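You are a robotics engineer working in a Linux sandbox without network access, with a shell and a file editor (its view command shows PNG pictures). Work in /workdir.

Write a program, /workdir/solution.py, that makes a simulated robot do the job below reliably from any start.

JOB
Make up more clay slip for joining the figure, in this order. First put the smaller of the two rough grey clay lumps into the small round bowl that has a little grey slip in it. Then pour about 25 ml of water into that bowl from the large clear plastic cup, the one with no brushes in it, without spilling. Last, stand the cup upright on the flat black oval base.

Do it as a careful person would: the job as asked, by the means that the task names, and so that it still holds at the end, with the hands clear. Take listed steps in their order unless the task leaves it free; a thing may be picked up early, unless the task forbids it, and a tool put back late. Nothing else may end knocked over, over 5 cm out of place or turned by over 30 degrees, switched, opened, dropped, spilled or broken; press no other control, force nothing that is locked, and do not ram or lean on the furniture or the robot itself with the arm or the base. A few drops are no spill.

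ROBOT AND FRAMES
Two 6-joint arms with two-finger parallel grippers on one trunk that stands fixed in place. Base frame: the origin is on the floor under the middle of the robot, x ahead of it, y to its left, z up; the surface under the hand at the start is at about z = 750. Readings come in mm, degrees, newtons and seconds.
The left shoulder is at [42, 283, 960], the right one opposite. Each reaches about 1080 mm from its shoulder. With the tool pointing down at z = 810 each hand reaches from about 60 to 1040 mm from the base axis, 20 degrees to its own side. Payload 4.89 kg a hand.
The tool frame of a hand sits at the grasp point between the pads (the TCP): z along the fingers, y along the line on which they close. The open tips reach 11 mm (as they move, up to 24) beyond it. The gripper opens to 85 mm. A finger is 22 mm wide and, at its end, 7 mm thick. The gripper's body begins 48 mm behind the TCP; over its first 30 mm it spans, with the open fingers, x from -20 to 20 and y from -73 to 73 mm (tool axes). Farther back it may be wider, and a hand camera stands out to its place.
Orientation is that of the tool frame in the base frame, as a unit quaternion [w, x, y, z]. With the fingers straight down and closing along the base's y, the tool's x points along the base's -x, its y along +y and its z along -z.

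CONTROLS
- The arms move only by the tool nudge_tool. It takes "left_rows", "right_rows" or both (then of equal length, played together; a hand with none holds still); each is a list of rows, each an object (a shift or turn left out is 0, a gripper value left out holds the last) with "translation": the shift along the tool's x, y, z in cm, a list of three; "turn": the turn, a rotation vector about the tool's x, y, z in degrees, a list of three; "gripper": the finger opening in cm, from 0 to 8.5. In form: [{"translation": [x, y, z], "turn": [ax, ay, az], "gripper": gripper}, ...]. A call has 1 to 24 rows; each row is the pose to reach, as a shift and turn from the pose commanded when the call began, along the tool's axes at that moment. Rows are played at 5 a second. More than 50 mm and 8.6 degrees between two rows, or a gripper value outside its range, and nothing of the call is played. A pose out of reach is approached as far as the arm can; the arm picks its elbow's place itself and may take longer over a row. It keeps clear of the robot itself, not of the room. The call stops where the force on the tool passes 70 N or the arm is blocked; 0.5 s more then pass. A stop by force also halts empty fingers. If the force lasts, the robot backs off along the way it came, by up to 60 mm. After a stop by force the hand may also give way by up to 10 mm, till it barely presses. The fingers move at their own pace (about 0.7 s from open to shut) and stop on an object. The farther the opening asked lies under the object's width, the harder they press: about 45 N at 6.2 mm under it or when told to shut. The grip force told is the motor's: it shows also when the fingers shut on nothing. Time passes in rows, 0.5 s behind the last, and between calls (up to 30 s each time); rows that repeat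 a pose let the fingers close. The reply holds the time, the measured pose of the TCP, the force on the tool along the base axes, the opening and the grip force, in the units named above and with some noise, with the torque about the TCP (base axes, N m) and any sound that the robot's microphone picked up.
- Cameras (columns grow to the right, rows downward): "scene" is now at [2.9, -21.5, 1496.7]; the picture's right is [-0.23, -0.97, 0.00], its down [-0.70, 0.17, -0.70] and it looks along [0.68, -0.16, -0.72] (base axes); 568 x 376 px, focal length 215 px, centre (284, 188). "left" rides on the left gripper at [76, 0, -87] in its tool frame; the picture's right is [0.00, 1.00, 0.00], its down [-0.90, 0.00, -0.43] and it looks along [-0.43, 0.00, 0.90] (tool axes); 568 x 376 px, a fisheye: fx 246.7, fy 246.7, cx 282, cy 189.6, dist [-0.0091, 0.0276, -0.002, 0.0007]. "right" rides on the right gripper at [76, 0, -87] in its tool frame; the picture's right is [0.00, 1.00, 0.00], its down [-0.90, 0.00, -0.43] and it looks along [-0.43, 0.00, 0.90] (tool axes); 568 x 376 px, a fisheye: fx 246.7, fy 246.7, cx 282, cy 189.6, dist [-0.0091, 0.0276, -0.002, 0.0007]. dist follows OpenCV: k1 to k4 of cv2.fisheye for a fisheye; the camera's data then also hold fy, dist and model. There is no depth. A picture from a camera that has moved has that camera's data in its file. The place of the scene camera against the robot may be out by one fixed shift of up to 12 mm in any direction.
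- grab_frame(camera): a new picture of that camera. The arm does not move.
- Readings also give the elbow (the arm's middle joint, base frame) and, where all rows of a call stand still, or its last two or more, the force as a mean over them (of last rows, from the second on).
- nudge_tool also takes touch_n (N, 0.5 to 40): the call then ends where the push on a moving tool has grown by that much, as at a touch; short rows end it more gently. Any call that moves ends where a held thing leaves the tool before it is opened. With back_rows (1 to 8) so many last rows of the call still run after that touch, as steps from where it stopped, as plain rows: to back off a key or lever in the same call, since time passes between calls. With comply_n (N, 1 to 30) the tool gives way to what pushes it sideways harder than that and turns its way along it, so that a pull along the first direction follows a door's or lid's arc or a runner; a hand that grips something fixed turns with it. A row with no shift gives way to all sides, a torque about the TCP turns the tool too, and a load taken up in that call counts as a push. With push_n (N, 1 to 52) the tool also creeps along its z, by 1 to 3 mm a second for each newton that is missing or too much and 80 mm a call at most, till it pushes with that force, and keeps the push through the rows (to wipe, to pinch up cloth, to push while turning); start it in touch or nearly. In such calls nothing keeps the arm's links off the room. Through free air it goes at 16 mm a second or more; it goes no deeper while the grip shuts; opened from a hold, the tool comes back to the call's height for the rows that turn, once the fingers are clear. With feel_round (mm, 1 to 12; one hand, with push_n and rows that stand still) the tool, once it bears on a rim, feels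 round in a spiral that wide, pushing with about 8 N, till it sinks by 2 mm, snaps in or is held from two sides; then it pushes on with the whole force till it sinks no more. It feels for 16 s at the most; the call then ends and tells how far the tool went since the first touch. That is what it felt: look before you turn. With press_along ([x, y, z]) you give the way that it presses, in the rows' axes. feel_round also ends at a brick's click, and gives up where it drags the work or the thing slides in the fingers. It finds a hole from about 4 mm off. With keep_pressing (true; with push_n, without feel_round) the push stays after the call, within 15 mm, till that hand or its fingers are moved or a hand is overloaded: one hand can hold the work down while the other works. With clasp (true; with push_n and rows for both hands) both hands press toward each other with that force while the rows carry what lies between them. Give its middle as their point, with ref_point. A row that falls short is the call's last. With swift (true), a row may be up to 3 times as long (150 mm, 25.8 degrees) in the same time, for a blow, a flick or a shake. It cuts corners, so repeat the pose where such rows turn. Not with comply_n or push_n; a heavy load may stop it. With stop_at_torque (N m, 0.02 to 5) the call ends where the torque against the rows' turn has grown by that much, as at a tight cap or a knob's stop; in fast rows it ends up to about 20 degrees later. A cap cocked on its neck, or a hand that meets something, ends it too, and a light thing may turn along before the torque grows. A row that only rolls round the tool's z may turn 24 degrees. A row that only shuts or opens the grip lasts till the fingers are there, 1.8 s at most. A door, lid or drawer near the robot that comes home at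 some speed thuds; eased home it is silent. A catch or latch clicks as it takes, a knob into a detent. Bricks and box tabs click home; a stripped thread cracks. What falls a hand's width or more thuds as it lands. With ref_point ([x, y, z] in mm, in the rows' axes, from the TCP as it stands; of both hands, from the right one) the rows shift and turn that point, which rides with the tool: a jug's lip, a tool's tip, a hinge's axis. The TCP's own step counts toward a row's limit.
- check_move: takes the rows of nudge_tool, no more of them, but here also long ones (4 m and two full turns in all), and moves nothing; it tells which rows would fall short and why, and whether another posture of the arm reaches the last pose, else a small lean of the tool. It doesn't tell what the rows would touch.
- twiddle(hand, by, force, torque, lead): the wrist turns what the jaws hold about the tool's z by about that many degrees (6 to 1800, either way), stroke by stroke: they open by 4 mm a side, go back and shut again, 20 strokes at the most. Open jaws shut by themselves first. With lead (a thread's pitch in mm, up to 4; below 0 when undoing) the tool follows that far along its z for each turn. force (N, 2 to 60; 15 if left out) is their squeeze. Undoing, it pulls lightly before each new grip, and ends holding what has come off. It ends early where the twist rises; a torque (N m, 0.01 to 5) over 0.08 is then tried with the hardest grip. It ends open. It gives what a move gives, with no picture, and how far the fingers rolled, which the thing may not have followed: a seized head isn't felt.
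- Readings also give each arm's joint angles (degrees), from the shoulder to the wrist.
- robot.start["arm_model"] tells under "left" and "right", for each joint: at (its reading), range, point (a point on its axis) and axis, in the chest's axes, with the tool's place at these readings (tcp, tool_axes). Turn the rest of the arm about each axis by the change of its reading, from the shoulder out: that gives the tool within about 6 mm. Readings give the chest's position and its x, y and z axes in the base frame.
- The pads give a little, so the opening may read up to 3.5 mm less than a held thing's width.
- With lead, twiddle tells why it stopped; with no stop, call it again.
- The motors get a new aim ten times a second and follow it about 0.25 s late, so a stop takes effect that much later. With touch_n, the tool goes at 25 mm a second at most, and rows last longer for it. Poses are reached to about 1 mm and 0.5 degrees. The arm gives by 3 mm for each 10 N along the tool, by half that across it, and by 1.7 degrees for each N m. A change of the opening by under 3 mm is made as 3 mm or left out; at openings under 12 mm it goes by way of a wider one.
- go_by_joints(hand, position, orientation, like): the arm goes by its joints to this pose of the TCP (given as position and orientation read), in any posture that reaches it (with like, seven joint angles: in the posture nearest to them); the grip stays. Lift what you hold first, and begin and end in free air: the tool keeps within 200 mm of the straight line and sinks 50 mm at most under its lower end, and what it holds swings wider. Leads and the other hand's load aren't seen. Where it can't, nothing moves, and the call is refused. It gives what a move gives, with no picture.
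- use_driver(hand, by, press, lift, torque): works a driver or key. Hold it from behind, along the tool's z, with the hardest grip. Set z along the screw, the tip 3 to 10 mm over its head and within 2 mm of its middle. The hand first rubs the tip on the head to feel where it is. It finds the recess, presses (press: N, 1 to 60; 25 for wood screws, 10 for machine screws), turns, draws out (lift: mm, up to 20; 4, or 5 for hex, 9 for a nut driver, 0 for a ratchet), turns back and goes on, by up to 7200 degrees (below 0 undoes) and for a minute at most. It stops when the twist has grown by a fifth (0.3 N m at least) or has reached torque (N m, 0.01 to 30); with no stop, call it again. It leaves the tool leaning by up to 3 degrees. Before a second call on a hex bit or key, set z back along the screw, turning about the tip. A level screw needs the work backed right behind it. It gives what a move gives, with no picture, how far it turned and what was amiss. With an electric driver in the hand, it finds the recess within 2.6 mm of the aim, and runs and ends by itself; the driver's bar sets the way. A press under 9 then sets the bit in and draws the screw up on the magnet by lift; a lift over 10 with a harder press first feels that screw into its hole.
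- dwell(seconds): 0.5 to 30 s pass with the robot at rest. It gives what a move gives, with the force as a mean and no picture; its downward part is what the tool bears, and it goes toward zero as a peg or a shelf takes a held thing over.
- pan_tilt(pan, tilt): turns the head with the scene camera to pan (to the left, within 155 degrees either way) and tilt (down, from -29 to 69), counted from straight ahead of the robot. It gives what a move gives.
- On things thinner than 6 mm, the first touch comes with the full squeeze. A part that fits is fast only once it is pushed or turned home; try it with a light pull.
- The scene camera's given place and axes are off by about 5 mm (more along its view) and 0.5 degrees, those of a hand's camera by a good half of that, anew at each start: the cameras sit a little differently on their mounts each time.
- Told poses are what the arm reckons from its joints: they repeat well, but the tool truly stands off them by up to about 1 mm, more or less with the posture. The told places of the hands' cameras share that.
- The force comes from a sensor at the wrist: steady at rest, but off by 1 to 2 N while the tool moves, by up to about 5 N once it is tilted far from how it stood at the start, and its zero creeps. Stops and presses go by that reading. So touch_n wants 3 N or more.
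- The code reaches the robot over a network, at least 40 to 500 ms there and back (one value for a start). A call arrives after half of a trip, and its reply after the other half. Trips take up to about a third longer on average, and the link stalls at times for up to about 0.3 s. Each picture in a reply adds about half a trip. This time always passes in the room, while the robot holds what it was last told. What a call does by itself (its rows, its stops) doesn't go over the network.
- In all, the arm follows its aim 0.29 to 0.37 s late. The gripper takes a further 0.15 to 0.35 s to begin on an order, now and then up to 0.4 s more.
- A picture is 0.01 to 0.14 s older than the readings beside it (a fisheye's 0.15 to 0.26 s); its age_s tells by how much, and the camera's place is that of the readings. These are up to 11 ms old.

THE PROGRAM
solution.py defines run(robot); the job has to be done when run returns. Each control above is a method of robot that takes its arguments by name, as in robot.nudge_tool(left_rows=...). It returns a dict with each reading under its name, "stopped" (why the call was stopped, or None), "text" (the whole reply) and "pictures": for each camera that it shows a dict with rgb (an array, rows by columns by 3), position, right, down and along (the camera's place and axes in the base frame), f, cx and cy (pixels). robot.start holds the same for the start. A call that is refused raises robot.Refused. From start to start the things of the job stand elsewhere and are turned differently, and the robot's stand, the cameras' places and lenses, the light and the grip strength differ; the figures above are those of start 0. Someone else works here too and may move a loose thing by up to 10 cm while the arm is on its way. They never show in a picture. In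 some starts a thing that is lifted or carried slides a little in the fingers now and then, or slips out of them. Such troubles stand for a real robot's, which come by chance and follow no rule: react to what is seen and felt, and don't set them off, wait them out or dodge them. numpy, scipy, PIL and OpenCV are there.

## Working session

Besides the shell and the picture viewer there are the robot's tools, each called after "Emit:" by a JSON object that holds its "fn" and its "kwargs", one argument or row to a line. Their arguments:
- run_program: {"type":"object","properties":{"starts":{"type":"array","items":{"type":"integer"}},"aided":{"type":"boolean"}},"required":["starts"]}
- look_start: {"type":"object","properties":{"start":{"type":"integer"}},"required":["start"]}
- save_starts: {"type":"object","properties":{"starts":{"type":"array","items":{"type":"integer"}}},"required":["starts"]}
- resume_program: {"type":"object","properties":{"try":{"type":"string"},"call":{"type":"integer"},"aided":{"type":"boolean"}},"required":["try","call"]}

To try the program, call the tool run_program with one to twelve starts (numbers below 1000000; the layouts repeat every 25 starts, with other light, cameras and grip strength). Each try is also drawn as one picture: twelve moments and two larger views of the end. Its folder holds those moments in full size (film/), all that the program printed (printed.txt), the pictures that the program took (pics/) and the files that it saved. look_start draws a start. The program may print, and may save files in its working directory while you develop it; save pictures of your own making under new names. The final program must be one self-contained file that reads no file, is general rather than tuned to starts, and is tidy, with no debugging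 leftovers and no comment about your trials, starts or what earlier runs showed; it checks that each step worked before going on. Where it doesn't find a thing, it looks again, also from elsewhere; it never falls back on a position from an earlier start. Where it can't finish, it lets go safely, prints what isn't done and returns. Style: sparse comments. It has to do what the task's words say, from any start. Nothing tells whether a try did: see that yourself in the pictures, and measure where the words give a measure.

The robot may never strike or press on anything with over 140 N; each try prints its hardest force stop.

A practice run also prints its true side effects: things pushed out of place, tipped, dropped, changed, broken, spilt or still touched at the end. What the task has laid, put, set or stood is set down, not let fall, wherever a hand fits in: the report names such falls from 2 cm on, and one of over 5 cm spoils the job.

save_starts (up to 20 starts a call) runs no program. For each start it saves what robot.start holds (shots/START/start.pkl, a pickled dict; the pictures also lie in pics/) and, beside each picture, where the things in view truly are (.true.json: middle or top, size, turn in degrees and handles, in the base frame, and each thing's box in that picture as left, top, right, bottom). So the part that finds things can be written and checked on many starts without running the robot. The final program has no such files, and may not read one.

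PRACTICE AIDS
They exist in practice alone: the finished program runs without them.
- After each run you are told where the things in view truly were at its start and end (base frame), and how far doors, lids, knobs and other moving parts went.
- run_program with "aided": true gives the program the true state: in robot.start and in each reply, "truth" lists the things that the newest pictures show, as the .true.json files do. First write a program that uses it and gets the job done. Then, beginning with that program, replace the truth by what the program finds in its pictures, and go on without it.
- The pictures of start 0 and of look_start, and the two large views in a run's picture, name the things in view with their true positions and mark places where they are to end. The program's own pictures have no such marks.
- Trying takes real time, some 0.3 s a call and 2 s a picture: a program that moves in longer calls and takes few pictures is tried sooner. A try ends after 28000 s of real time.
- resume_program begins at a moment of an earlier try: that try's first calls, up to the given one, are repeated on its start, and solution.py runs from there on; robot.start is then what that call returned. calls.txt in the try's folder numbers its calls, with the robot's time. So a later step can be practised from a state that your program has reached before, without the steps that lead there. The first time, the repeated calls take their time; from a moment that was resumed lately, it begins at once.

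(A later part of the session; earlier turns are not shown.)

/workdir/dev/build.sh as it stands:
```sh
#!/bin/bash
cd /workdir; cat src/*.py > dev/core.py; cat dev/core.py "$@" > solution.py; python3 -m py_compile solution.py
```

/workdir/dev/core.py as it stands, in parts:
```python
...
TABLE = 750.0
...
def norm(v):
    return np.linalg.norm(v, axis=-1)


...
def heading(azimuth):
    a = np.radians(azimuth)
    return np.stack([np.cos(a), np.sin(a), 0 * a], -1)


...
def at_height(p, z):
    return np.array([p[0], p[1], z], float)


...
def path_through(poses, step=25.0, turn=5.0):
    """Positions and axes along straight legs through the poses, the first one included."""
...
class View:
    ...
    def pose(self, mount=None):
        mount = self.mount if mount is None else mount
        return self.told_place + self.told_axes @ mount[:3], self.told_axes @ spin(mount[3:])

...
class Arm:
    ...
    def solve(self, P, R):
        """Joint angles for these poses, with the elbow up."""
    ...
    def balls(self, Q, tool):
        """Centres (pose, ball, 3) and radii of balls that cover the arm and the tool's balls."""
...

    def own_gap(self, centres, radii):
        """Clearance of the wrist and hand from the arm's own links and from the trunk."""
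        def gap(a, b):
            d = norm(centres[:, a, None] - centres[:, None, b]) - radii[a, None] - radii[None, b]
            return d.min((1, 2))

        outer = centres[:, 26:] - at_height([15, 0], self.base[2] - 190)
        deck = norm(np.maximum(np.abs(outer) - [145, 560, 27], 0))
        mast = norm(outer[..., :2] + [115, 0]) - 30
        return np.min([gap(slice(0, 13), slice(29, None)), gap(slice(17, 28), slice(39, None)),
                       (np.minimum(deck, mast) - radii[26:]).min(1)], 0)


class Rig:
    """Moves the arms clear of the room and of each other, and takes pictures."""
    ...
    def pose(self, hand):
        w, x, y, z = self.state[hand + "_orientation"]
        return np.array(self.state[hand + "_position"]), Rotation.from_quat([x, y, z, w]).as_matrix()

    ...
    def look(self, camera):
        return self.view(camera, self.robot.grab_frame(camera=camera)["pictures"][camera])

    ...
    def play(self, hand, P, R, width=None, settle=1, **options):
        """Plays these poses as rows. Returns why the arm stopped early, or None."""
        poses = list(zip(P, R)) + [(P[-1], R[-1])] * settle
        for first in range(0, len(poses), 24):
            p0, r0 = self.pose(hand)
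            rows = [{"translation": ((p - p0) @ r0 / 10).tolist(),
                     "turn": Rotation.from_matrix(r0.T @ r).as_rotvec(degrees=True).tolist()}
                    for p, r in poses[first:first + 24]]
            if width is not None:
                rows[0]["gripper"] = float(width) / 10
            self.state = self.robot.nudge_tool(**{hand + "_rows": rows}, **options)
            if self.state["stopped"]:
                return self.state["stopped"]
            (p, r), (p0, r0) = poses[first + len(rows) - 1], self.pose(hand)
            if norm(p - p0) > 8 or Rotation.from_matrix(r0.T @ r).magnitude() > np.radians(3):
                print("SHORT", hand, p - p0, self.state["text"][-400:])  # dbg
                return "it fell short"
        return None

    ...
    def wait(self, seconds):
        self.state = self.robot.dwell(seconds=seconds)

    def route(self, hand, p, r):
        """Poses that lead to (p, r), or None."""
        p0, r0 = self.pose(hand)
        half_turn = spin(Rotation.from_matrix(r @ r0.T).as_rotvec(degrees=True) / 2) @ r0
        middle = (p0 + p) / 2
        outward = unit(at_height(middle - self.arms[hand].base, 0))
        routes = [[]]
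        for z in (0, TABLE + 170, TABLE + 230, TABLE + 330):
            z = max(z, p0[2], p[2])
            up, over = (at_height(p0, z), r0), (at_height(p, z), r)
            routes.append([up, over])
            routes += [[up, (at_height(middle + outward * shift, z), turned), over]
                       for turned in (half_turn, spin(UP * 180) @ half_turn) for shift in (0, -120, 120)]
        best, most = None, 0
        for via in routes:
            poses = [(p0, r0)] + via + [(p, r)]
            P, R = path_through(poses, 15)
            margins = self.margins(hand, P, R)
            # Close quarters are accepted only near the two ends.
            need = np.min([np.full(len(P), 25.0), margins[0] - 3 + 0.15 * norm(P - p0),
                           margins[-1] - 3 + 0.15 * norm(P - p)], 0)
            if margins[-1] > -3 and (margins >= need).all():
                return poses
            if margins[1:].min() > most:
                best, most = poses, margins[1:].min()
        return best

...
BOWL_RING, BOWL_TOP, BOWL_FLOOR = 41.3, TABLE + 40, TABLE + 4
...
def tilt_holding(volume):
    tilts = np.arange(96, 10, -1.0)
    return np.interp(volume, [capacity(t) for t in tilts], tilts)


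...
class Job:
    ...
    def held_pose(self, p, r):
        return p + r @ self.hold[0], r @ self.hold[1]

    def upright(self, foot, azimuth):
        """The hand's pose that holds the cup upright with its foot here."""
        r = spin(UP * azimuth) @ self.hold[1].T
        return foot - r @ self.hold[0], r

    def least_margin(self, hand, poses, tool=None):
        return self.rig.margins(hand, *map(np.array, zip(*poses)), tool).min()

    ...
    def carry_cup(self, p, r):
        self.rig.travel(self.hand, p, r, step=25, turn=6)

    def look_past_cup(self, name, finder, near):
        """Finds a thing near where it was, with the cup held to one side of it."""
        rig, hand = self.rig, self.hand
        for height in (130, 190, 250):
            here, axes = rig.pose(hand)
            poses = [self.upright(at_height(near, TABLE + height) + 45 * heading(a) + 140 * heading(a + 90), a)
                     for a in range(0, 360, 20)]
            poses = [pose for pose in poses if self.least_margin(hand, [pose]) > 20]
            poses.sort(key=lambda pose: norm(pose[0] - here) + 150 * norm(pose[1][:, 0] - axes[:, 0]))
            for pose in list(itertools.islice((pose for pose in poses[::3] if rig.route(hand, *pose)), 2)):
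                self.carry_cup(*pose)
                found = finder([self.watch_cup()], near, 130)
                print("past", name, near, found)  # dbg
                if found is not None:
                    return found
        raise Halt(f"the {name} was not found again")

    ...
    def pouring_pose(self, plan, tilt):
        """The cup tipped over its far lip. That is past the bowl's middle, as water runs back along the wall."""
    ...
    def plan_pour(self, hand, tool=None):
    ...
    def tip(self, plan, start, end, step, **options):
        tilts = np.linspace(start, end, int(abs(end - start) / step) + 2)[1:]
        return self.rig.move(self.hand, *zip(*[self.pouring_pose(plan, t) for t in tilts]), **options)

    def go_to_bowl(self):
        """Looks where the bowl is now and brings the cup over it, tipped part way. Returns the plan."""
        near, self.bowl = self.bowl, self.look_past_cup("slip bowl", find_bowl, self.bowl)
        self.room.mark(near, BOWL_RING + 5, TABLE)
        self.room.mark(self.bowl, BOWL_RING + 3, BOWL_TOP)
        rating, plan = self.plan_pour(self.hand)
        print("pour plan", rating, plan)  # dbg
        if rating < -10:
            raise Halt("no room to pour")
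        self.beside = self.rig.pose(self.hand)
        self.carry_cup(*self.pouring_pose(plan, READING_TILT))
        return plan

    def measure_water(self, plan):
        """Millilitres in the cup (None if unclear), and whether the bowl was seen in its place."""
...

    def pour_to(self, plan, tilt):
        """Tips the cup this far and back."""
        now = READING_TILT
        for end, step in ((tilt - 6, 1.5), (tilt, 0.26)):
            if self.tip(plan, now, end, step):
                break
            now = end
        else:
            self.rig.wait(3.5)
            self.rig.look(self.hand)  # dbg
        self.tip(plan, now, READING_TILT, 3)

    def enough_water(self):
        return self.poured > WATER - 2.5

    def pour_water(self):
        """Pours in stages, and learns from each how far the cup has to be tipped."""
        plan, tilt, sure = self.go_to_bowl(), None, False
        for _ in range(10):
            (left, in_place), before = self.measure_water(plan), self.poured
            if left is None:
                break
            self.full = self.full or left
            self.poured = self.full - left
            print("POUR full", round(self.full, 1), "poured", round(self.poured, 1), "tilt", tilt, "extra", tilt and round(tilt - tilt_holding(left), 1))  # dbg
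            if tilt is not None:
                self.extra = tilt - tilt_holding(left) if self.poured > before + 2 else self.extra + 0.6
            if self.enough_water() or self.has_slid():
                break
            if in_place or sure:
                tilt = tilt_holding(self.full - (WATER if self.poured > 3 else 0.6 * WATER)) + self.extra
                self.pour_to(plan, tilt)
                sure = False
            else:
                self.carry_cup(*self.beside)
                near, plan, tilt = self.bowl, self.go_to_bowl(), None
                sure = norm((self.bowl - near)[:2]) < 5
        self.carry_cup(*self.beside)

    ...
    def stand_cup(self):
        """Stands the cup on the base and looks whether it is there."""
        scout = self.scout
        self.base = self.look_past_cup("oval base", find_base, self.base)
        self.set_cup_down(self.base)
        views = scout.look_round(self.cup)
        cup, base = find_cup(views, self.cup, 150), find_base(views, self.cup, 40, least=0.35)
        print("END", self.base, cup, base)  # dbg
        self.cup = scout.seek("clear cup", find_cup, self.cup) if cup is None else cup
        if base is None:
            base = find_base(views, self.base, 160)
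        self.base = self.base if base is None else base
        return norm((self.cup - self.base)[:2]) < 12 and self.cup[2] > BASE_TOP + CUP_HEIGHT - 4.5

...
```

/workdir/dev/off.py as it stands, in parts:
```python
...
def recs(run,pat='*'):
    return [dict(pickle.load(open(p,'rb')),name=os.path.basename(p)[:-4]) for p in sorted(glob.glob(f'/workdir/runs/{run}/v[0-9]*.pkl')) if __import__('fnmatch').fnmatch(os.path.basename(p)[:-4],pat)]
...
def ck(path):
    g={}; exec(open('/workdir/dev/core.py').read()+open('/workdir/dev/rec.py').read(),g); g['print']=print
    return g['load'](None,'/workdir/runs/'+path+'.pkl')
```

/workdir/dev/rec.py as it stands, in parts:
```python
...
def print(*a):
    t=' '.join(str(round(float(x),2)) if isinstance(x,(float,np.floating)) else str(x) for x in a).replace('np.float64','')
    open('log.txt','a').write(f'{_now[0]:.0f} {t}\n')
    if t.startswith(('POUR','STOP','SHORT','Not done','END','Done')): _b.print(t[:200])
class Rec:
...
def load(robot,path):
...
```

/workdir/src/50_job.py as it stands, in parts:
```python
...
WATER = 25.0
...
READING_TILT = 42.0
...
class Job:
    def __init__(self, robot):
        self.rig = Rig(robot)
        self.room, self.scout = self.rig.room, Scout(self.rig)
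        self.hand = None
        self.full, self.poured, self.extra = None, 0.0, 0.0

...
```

```bash
cd /workdir && cp dev/core.py dev/core_old.py && python3 - <<'EOF'
p='src/30_arm.py'; s=open(p).read()
s=s.replace('''    def own_gap(self''','''    def between(self, a, b):
        """Poses from a to b with all joints turning evenly."""
        qa, qb = self.solve(*map(np.array, zip(a, b)))
        marks = self.balls(np.linspace(qa, qb, int(np.abs(qb - qa).max() / 25) + 2), np.eye(4, k=-1))[0]
        return [(m[0], (m[1:] - m[0]).T) for m in marks[:, -4:]]

    def own_gap(self''')
i=s.index('        p0, r0 = self.pose(hand)\n        half_turn'); j=s.index('        best, most = None, 0\n        for via')
s=s[:i]+'''        arm, (p0, r0), routes = self.arms[hand], self.pose(hand), [[]]
        for inward, height in itertools.product((0, 0.15, 0.35), (0, 170, 230, 330)):
            z = max(TABLE + height, p0[2], p[2])
            up, over = ((at_height(q + inward * (arm.base - q), z), axes) for q, axes in ((p0, r0), (p, r)))
            routes += [[up, over], arm.between(up, over)]
'''+s[j:]
open(p,'w').write(s)

p='src/55_cupjob.py'; s=open(p).read()
i=s.index('    def look_past_cup'); j=s.index('            for pose in list(itertools.islice')
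s=s[:i]+'''    def look_past_cup(self, name, finder, near, then):
        """Finds a thing near where it was, with the cup held beside it and the wrist turned for what follows."""
        rig, hand = self.rig, self.hand

        def joints(pose):
            return rig.arms[hand].solve(pose[0][None], pose[1][None])[0]

        for height in (130, 190, 250):
            poses = [self.upright(at_height(near, TABLE + height) + 45 * heading(a) + 140 * heading(a + 90), a)
                     for a in range(0, 360, 20)]
            poses = [pose for pose in poses if self.least_margin(hand, [pose]) > 20]
            poses.sort(key=lambda pose: norm(joints(pose) - joints(then)))
'''+s[j:]
s=s.replace('''        near, self.bowl = self.bowl, self.look_past_cup("slip bowl", find_bowl, self.bowl)
''','''        near, then = self.bowl, self.pouring_pose(self.plan_pour(self.hand)[1], READING_TILT)
        self.bowl = self.look_past_cup("slip bowl", find_bowl, near, then)
''')
s=s.replace('self.look_past_cup("oval base", find_base, self.base)','self.look_past_cup("oval base", find_base, self.base, self.rig.pose(self.hand))')
i=s.index('    def pour_to'); j=s.index('    def enough_water')
s=s[:i]+'''    def pour_to(self, plan, tilt):
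        """Tips the cup this far and back. Returns the tilt that it really reached."""
        now = READING_TILT
        for end, step in ((tilt - 6, 1.5), (tilt - 1.2, 0.26), (tilt, 0.26)):
            if self.tip(plan, now, end, step):
                break
            now = end
            print("tilt", end, self.cup_tilt())  # dbg
        else:
            self.rig.wait(3.5)
            self.rig.look(self.hand)  # dbg
        reached = self.cup_tilt()
        self.tip(plan, reached, READING_TILT, 3)
        return reached

    def cup_tilt(self):
        return np.degrees(np.arccos(self.held_pose(*self.rig.pose(self.hand))[1][2, 2]))

'''+s[j:]
s=s.replace('''                self.extra = tilt - tilt_holding(left) if self.poured > before + 2 else self.extra + 0.6
''','''                self.extra = tilt - tilt_holding(left) + (0 if self.poured > before + 2 else 0.3)
''')
s=s.replace('''                tilt = tilt_holding(self.full - (WATER if self.poured > 3 else 0.6 * WATER)) + self.extra
                self.pour_to(plan, tilt)
                sure = False
''','''                aim = WATER if self.poured > 3 else 0.55 * WATER
                tilt, sure = self.pour_to(plan, tilt_holding(self.full - aim) + self.extra), False
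''')
s=s.replace('self.poured > WATER - 2.5','self.poured > WATER - 3')
s=s.replace('"tilt", tilt, "extra"','"tilt", tilt and round(tilt, 2), "extra"')
open(p,'w').write(s)
p='src/50_job.py'; s=open(p).read()
s=s.replace('None, 0.0, 0.0','None, 0.0, 0.3'); open(p,'w').write(s)
EOF
bash dev/build.sh dev/rec.py; cd dev; cat > t32.py <<'EOF'
from off import *
import core_old
rng=np.random.default_rng(0)
for run,plan in (('035_start2',(112.64,90,12)),('035_start6',(135.05,90,12)),('035_start11',(-168,90,8))):
    j=ck(run+'/ck_c'); rig=j.rig; h='right'; arm=rig.arms[h]
    rec=[r for r in recs(run) if 'watch_cup-look' in r['name']][0]; rig.state=dict(rec['state'])
    t=time.time(); R=rig.route(h,*j.pouring_pose(plan,42)); print(run,R and len(R),round(time.time()-t,1))
    def rnd():
        while 1:
            c=[j.bowl,j.cup,j.base][rng.integers(3)]
            p,r=j.upright(at_height(c+rng.normal(size=3)*100,TABLE+rng.uniform(45,200)),rng.uniform(0,360))
            if j.least_margin(h,[(p,r)])>15: return p,r
    ok=[]
    for k in range(40):
        a,b=rnd(),rnd(); rig.pose=lambda hand:a
        n=rig.route(h,*b); o=core_old.Rig.route(rig,h,*b)
        def tilt(x): return 0 if x is None else np.degrees(np.arccos((path_through(x)[1]@j.hold[1][:,2])[:,2].min()))
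        ok.append((n is not None,o is not None,tilt(n)))
    ok=np.array(ok); print(ok[:,:2].mean(0),ok[:,2].max())
EOF
python3 t32.py
```

```text
035_start2 12 0.5
[1.   0.97] nan
035_start6 13 0.4
[1. 1.] 14.374290208110962
035_start11 4 0.4
[1.   0.97] 14.893301687558871/workdir/dev/t32.py:17: RuntimeWarning: invalid value encountered in arccos
  def tilt(x): return 0 if x is None else np.degrees(np.arccos((path_through(x)[1]@j.hold[1][:,2])[:,2].min()))
```

```bash
cd /workdir && cat > dev/e10.py <<'EOF'
def run(robot):
    j=load(Rec(robot),'/workdir/runs/035_start7/ck_c.pkl')
    j.bowl=np.array([440.,-200,BOWL_TOP]); plan=j.plan_pour('right')[1]; print('END',plan)
    j.carry_cup(*j.pouring_pose(plan,READING_TILT))
    full=j.measure_water(plan)[0]
    t=j.pour_to(plan,tilt_holding(full-28)+0.3)
    left=j.measure_water(plan)[0]; print('END',full,left,full-left,t,t-tilt_holding(left))
    j.carry_cup(*j.upright(np.array([440.,-300,850]),plan[0]))
EOF
bash dev/build.sh dev/rec.py dev/e10.py; grep checkpoint runs/035_start7/log.txt
```

```text
50 checkpoint a 32
109 checkpoint b 53
147 checkpoint c 75
235 checkpoint d 114
```

Emit:
{"fn": "resume_program", "kwargs": {
  "try": "035_start7",
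  "call": 75
}}

```text
start 7: the program ran to its end; ended at 190 s after 18 calls; force stops 0; side effects: spilled 33 ml or g; water cup is still touched; something was spilt; picture: runs/036_start7/film.png
truly, at the start (base frame, mm): small clay lump middle [632.0, -28.0, 820.0]; slip bowl middle [593.0, 176.0, 770.0], turned -90.0 degrees; clear water cup middle [780.0, -248.0, 804.0], turned -142.0 degrees; black oval base middle [467.0, -1.0, 754.0], turned -165.0 degrees; spray button middle [635.0, -241.0, 876.0], slid to -0.0 (shut 0.0, open 6.0); small spray bottle middle [635.0, -241.0, 807.0], turned -90.0 degrees; clay-crusted tub middle [600.0, 326.0, 812.0], turned -50.0 degrees; pink smoothing stick middle [619.0, -155.0, 752.0], turned -149.0 degrees; blue hook tool middle [691.0, -156.0, 754.0], turned -127.0 degrees; turntable plate middle [686.0, 15.0, 804.0], turned to -0.0 degrees (shut 0.0, open 360.0); lid middle [855.0, -222.0, 822.0], turned -162.0 degrees; paint-stained tissue middle [638.0, -328.0, 751.0], its own corners [[538.0, -337.0, 750.0], [573.0, -405.0, 751.0], [738.0, -320.0, 751.0], [704.0, -252.0, 751.0]], 100% lying open; cream plastic smoother middle [572.0, 240.0, 751.0], turned -6.0 degrees; big clay lump middle [702.0, 57.0, 821.0]; lid middle [657.0, 314.0, 764.0], turned -16.0 degrees; grey tissue middle [652.0, -343.0, 750.0], its own corners [[543.0, -373.0, 750.0], [597.0, -442.0, 750.0], [761.0, -313.0, 750.0], [706.0, -244.0, 750.0]], 100% lying open
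truly, at the end (base frame, mm): small clay lump middle [593.0, 178.0, 765.0]; slip bowl middle [593.0, 176.0, 770.0], turned -90.0 degrees; clear water cup middle [439.0, -299.0, 905.0], turned 46.0 degrees; black oval base middle [467.0, -1.0, 754.0], turned -165.0 degrees; blue paint tube middle [648.0, 222.0, 761.0], turned -36.0 degrees; big clay lump middle [702.0, 57.0, 821.0]; pink-tipped stick middle [666.0, 163.0, 754.0], turned -31.0 degrees; grey wooden stick middle [675.0, 172.0, 754.0], turned -26.0 degrees; clay-crusted tub middle [600.0, 326.0, 812.0], turned -50.0 degrees; blue ball tool middle [646.0, 279.0, 756.0], turned 176.0 degrees; cream plastic smoother middle [572.0, 240.0, 751.0], turned -6.0 degrees; pink paint pot middle [755.0, 237.0, 764.0], turned -150.0 degrees; lid middle [745.0, 254.0, 764.0], turned -150.0 degrees; turntable plate middle [686.0, 15.0, 804.0], turned to -0.2 degrees (shut 0.0, open 360.0); spray button middle [635.0, -241.0, 876.0], slid to -0.0 (shut 0.0, open 6.0); blue cone tool middle [769.0, 270.0, 754.0], turned -60.0 degrees
truly, parts that move: spray button slides from 0 (shut) to 6 (open) mm: -0 at the start, -0 to -0 on the way, -0 at the end; turntable plate turns from 0 (shut) to 360 (open) degrees: -0 at the start, -0.2 to -0 on the way, -0.2 at the end
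END ((200.05728879664537), 90, 0)
END 93.57 67.01 26.56 67.81 0.81
```

```bash
cd /workdir && wc -l src/*.py && cat dev/build.sh && cat dev/e10.py && cat dev/rec.py
```

```text
  173 src/10_base.py
  174 src/20_room.py
  256 src/30_arm.py
  225 src/40_find.py
  117 src/45_cup.py
  264 src/50_job.py
  351 src/55_cupjob.py
 1560 total
#!/bin/bash
cd /workdir; cat src/*.py > dev/core.py; cat dev/core.py "$@" > solution.py; python3 -m py_compile solution.py
def run(robot):
    j=load(Rec(robot),'/workdir/runs/035_start7/ck_c.pkl')
    j.bowl=np.array([440.,-200,BOWL_TOP]); plan=j.plan_pour('right')[1]; print('END',plan)
    j.carry_cup(*j.pouring_pose(plan,READING_TILT))
    full=j.measure_water(plan)[0]
    t=j.pour_to(plan,tilt_holding(full-28)+0.3)
    left=j.measure_water(plan)[0]; print('END',full,left,full-left,t,t-tilt_holding(left))
    j.carry_cup(*j.upright(np.array([440.,-300,850]),plan[0]))
import pickle as _pk, time as _time
np.set_printoptions(precision=2,suppress=True,linewidth=160)
import builtins as _b
_now=[0]
def print(*a):
    t=' '.join(str(round(float(x),2)) if isinstance(x,(float,np.floating)) else str(x) for x in a).replace('np.float64','')
    open('log.txt','a').write(f'{_now[0]:.0f} {t}\n')
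    if t.startswith(('POUR','STOP','SHORT','Not done','END','Done')): _b.print(t[:200])
class Rec:
    def __init__(s,r):
        s._r=r; s.start=r.start; s.Refused=r.Refused; s.last=r.start; s.n=0; s.calls=0
        _pk.dump(dict(r.start),open('start.pkl','wb'))
    def __getattr__(s,name):
        f=getattr(s._r,name)
        def g(**k):
            s.calls+=1; o=f(**k)
            if name=='grab_frame':
                s.n+=1
                import sys
                fr=sys._getframe(2); tag=fr.f_code.co_name+'-'+fr.f_back.f_code.co_name
                _pk.dump(dict(camera=k['camera'],pic=o['pictures'][k['camera']],state={a:b for a,b in s.last.items() if a not in('pictures','arm_model')},truth=o.get('truth')),open(f'v{s.n:03d}_{k["camera"][0]}_{tag}.pkl'.replace('<','').replace('>',''),'wb'))
            elif name!='check_move':
                s.last=o; _now[0]=o['time']
                if o.get('stopped') and 'as much as was asked' not in o['stopped']: print('STOP',o['time'],o['stopped'])
            return o
        return g

def save(j,name):
    d={k:v for k,v in j.__dict__.items() if k not in('rig','room','scout','lump')}
    sc={k:getattr(j.scout,k) for k in('plate','outward','bare')}
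    _pk.dump(dict(job=d,scout=sc,mounts=j.rig.mounts,offsets=j.rig.offsets,load=j.rig.load,room={k:getattr(j.room,k) for k in('walls','heights','corner')},calls=j.rig.robot.calls,arms={h:a.__dict__ for h,a in j.rig.arms.items()},state={a:b for a,b in j.rig.state.items() if a!='pictures'}),open(f'ck_{name}.pkl','wb'))
    print('checkpoint',name,j.rig.robot.calls)
def load(robot,path):
    d=_pk.load(open(path,'rb'))
    j=Job.__new__(Job); j.__dict__.update(full=None,poured=0.0,extra=0.0,hand=None); j.__dict__.update(d['job'])
    rig=Rig.__new__(Rig); rig.robot=robot; rig.state=d['state']; rig.room=Room(); rig.room.__dict__.update(d['room']); rig.room.field=None
    rig.arms={}
    for h in HANDS: rig.arms[h]=Arm.__new__(Arm); rig.arms[h].__dict__.update(d['arms'][h])
    rig.mounts=d['mounts']; rig.load=d['load']
    f=type('F',(),{})(); f.start=_pk.load(open(path.rsplit('/',1)[0]+'/start.pkl','rb')); rig.offsets=d.get('offsets') or Rig(f).offsets
    sc=Scout.__new__(Scout); sc.rig=rig; sc.room=rig.room; sc.views=[]; sc.pairs=[]; sc.__dict__.update(d['scout'])
    j.rig,j.room,j.scout=rig,rig.room,sc
    if robot is not None:
        rig.wait(0.5); walls=rig.room.walls
        globals()['find_walls']=lambda p:walls; globals()['calibrate']=lambda *a:None
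    return j

def standing(view,foot):
    m=copy.copy(view); m.free=view.free*cv2.fillPoly(np.zeros_like(view.free),[np.round(view.project(foot+circle(UP*CUP_HEIGHT,CUP_RING-2,48))).astype(np.int32)],1)
    l,c=scan_levels(m,view.blue-0.15*view.light,foot,np.eye(3),0.8)
    return np.round([volume_below(UP,l),c],2)
```

```bash
cd /workdir && cat src/10_base.py src/45_cup.py
```

```text
"""Make up clay slip: small lump into the bowl, 25 ml of water onto it, cup onto the oval base."""
import copy
import itertools
from collections import namedtuple

import cv2
import numpy as np
from scipy import ndimage
from scipy.optimize import least_squares
from scipy.spatial import cKDTree
from scipy.spatial.transform import Rotation

TABLE = 750.0
UP = np.array([0.0, 0.0, 1.0])
HANDS = ("left", "right")
CAMERA = np.array([76.3, 0.0, -86.7])
CAMERA_AXES = Rotation.from_euler("zy", [90, -25.42], degrees=True).as_matrix()
OPEN = 85.0


class Halt(Exception):
    """The job cannot go on."""


class Dropped(Halt):
    """The cup is no longer in the fingers."""


def norm(v):
    return np.linalg.norm(v, axis=-1)


def unit(v):
    return v / (norm(v)[..., None] + 1e-12)


def spin(rotvec):
    return Rotation.from_rotvec(rotvec, degrees=True).as_matrix()


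def heading(azimuth):
    a = np.radians(azimuth)
    return np.stack([np.cos(a), np.sin(a), 0 * a], -1)


def bearing(v):
    return np.degrees(np.arctan2(v[1], v[0]))


def at_height(p, z):
    return np.array([p[0], p[1], z], float)


def circle(centre, radius, count):
    return centre + radius * heading(np.arange(count) * 360.0 / count)


def downward(azimuth):
    """Tool axes for fingers straight down, with the camera looking toward azimuth."""
    return np.column_stack([-heading(azimuth), heading(azimuth + 90.0), -UP])


def path_through(poses, step=25.0, turn=5.0):
    """Positions and axes along straight legs through the poses, the first one included."""
    P, R = [poses[0][0]], [poses[0][1]]
    for (p0, r0), (p1, r1) in zip(poses, poses[1:]):
        w = Rotation.from_matrix(r1 @ r0.T).as_rotvec(degrees=True)
        count = max(1, int(np.ceil(max(norm(p1 - p0) / step, norm(w) / turn))))
        share = np.arange(1, count + 1)[:, None] / count
        P.extend(p0 + share * (p1 - p0))
        R.extend(spin(share * w) @ r0)
    return np.array(P), np.array(R)


# ---------------------------------------------------------------- pictures

def sample(image, uv):
    uv = uv.astype(np.float32)
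    flat = uv.reshape(-1, uv.shape[-2], 2)
    out = cv2.remap(image, flat[..., 0], flat[..., 1], cv2.INTER_LINEAR)
    return out.reshape(uv.shape[:-1] + image.shape[2:])


def blur(image, sigma):
    return cv2.GaussianBlur(image, (0, 0), sigma)


class View:
    """A picture with its camera. mount is the camera's own correction, shared by its pictures."""

    def __init__(self, picture, mount, centres, radii):
        self.rgb = np.asarray(picture["rgb"]).astype(np.float32)
        self.told_place = np.array(picture["position"], float)
        self.told_axes = np.column_stack([picture[k] for k in ("right", "down", "along")])
        self.focal = np.array([picture["f"], picture.get("fy", picture["f"])], float)
        self.centre = np.array([picture["cx"], picture["cy"]], float)
        self.dist = picture["dist"] if picture.get("model") == "fisheye" else None
        self.mount = mount
        self.free = self.uncovered(centres, radii)

    def pose(self, mount=None):
        mount = self.mount if mount is None else mount
        return self.told_place + self.told_axes @ mount[:3], self.told_axes @ spin(mount[3:])

    def hand_pose(self):
        """The pose of the hand that took the picture."""
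        r = self.told_axes @ CAMERA_AXES.T
        return self.told_place - r @ CAMERA, r

    @property
    def place(self):
        return self.pose()[0]

    @property
    def light(self):
        return np.log(self.rgb.mean(2) + 12)

    @property
    def blue(self):
        log = np.log(self.rgb + 12)
        return (log[..., 1] + log[..., 2]) / 2 - log[..., 0]

    def bend(self, angle):
        return angle * np.polyval([*self.dist[::-1], 1.0], angle * angle)

    def project(self, points):
        place, axes = self.pose()
        d = (points - place) @ axes
        if self.dist is None:
            scale = 1 / np.maximum(d[..., 2], 1e-3)
        else:
            r = np.hypot(d[..., 0], d[..., 1]) + 1e-9
            scale = self.bend(np.arctan2(r, d[..., 2])) / r
        return np.clip(self.centre + self.focal * d[..., :2] * scale[..., None], -9999, 9999)

    def rays(self, uv):
        """Unit rays in the camera's own axes."""
        xy = (uv - self.centre) / self.focal
        r = norm(xy) + 1e-9
        grid = np.linspace(0, 1.7, 400)
        angle = np.arctan(r) if self.dist is None else np.interp(r, self.bend(grid), grid)
        return np.concatenate([xy * (np.sin(angle) / r)[..., None], np.cos(angle)[..., None]], -1)

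    def uncovered(self, centres, radii):
        """1 where the picture shows neither the robot nor the lens's dark corners."""
        h, w = self.rgb.shape[:2]
        rays = self.rays(np.stack(np.meshgrid(np.arange(1.5, w, 4), np.arange(1.5, h, 4)), -1))
        d = (centres - self.told_place) @ self.told_axes
        outside = norm(d) > radii + 8
        d, radii = d[outside], radii[outside]
        hidden = (rays @ d.T > np.sqrt(norm(d) ** 2 - radii ** 2)).any(-1)
        if self.dist is not None:
            hidden |= rays[..., 2] < np.cos(np.radians(62))
        return cv2.resize((~hidden).astype(np.float32), (w, h), interpolation=cv2.INTER_NEAREST)

    def unmasked(self):
        """The same picture, for what lies in front of the fingers."""
        view = copy.copy(self)
        view.free = self.uncovered(np.zeros((0, 3)), np.zeros(0))
        return view

    def lay(self, image, points):
        """The image's values at these points of the room, and whether they are in sight."""
        uv = self.project(points)
        return sample(image, uv), sample(self.free, uv) > 0.99


def level_grid(centre, z, half, cell):
    steps = np.arange(-half, half + cell / 2, cell)
    x, y = np.meshgrid(centre[0] + steps, centre[1] + steps)
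    return np.stack([x, y, np.full_like(x, z)], -1)


# ---------------------------------------------------------------- the cup and its water

def cup_radius(h):
    return 30.0 + 0.137 * h


def cavity_radius(h):
    return cup_radius(h) - 1.8


def cavity():
    """Points (mm, from the middle of the foot) that fill the cup, and the millilitres of each."""
    h, share, angle = np.meshgrid(np.linspace(3.6, CUP_HEIGHT - 0.6, 80), np.sqrt(np.arange(0.5, 24) / 24),
                                  np.arange(48) * 7.5, indexing="ij")
    angle = angle + 2.9 * np.arange(24)[:, None]
    points = heading(angle) * (share * cavity_radius(h))[..., None] + UP * h[..., None]
    volumes = np.pi * cavity_radius(h) ** 2 * (h[1, 0, 0] - h[0, 0, 0]) / 24 / 48 / 1000
    return points.reshape(-1, 3), volumes.ravel()


CAVITY, CELL_VOLUMES = cavity()


def volume_below(up, level):
    """Millilitres under a surface, given its normal in the cup's axes and its height over the foot."""
    return CELL_VOLUMES @ np.clip((level - CAVITY @ up) / 1.3 + 0.5, 0, 1)


def capacity(tilt):
    a = np.radians(tilt)
    return volume_below(np.array([-np.sin(a), 0, np.cos(a)]),
                        CUP_HEIGHT * np.cos(a) - cavity_radius(CUP_HEIGHT) * np.sin(a))


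def tilt_holding(volume):
    tilts = np.arange(96, 10, -1.0)
    return np.interp(volume, [capacity(t) for t in tilts], tilts)


def cup_balls():
    wall = [(*p, 7) for h in (6, 38, 72, 104) for p in circle(UP * h, cup_radius(h) - 5.5, 10)]
    return np.array(wall + [(0, 0, 33, 33), (0, 0, 70, 38)])


CUP_RINGS = np.array([circle(UP * CUP_HEIGHT, CUP_RING, 120), circle(UP * 86.8, 41.9, 120)])


def moved(foot, axes, frame, x):
    """The cup's pose after a shift x[:3] along the frame's axes and a turn x[3:5] about two of them."""
    pivot, turn = frame[0], spin(frame[1] @ [x[3], x[4], 0])
    return pivot + frame[1] @ x[:3] + turn @ (foot - pivot), turn @ axes


def ring_trace(view, foot, axes, frame, rings):
    def curves(x):
        place, turned = moved(foot, axes, frame, x)
        return place + rings @ turned.T

    return view, view.light, curves


def fit_cup(view, foot, axes, frame, spread, rings=CUP_RINGS):
    """The cup's pose from its two rings in a close picture, and the share of them found."""
    width = np.clip(220 / norm(view.place - foot - 75 * axes[:, 2]), 1, 2)
    x, share = fit_lines([ring_trace(view, foot, axes, frame, rings)], np.zeros(5), spread, width)
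    return *moved(foot, axes, frame, x), share


def rings_as_seen(view, foot, axes):
    """Where the rings appear to lie, in the axes of a held cup whose pose is known."""
    seeming = fit_cup(view, foot, axes, view.hand_pose(), [1.5, 1.5, 1.5, 1, 1])
    if seeming[2] < 0.6 or hold_change(seeming, (foot, axes)) > 8:
        return CUP_RINGS
    return (seeming[0] + CUP_RINGS @ seeming[1].T - foot) @ axes


def hold_change(a, b):
    """How far the foot or the mouth lies apart in these two poses of the cup."""
    return max(norm(a[0] - b[0] + h * (a[1] - b[1])[:, 2]) for h in (0, CUP_HEIGHT))


def water_line(foot, axes, levels):
    """For each level over the foot, the points where the water meets the wall."""
    up, ring = axes[2], circle(0, 1.0, 120)
    slope = cavity_radius(1) - cavity_radius(0)
    h = (levels[:, None] - cavity_radius(0) * ring @ up) / (up[2] + slope * ring @ up)
    return foot + (ring * cavity_radius(h)[..., None] + UP * h[..., None]) @ axes.T, h


def scan_levels(view, image, foot, axes, sigma):
    """The level whose water line shows best in the image, and how clearly."""
    levels = np.arange(-25, 95, 0.2)
    points, h = water_line(foot, axes, levels)
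    uv = view.project(points)
    seen = (sample(view.free, uv) > 0.99) & (h > 3) & (h.max(1, keepdims=True) < CUP_HEIGHT - 4)
    aside = (2 + 1.3 * sigma) * unit(np.roll(uv, -1, 1) - np.roll(uv, 1, 1))[..., ::-1] * [1, -1]
    image = blur(image, sigma)
    line = sample(image, uv) - np.maximum(sample(image, uv + aside), sample(image, uv - aside))
    score = (np.tanh(line / 0.03).clip(-0.2) * seen).sum(1) / (seen.sum(1) + 12)
    best = ndimage.gaussian_filter1d(score, 1.5).argmax()
    return levels[best], score[best]


def read_water(view, foot, axes):
    """Millilitres in the held cup by the water's dark bluish edge, and how clear that is."""
    frame, image = view.hand_pose(), view.blue - 0.15 * view.light
    foot, axes, _ = fit_cup(view, foot, axes, frame, [1.5, 1.5, 2, 1, 1.5])
    mouth = copy.copy(view)
    outline = view.project(foot + circle(UP * CUP_HEIGHT, CUP_RING - 2, 48) @ axes.T)
    mouth.free = view.free * cv2.fillPoly(np.zeros_like(view.free), [np.round(outline).astype(np.int32)], 1)
    edge = mouth, image, lambda x: water_line(*moved(foot, axes, frame, x), x[5:])[0]
    level = scan_levels(mouth, image, foot, axes, 1.5)[0]
    x, _ = fit_lines([ring_trace(view, foot, axes, frame, CUP_RINGS), edge, edge],
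                     [0, 0, 0, 0, 0, level], [0.7] * 5 + [1.5], 1.5)
    foot, axes = moved(foot, axes, frame, x)
    level, clear = scan_levels(mouth, image, foot, axes, 0.8)
    return volume_below(axes[2], (level + x[5]) / 2), clear * (abs(level - x[5]) < 1.5)
```

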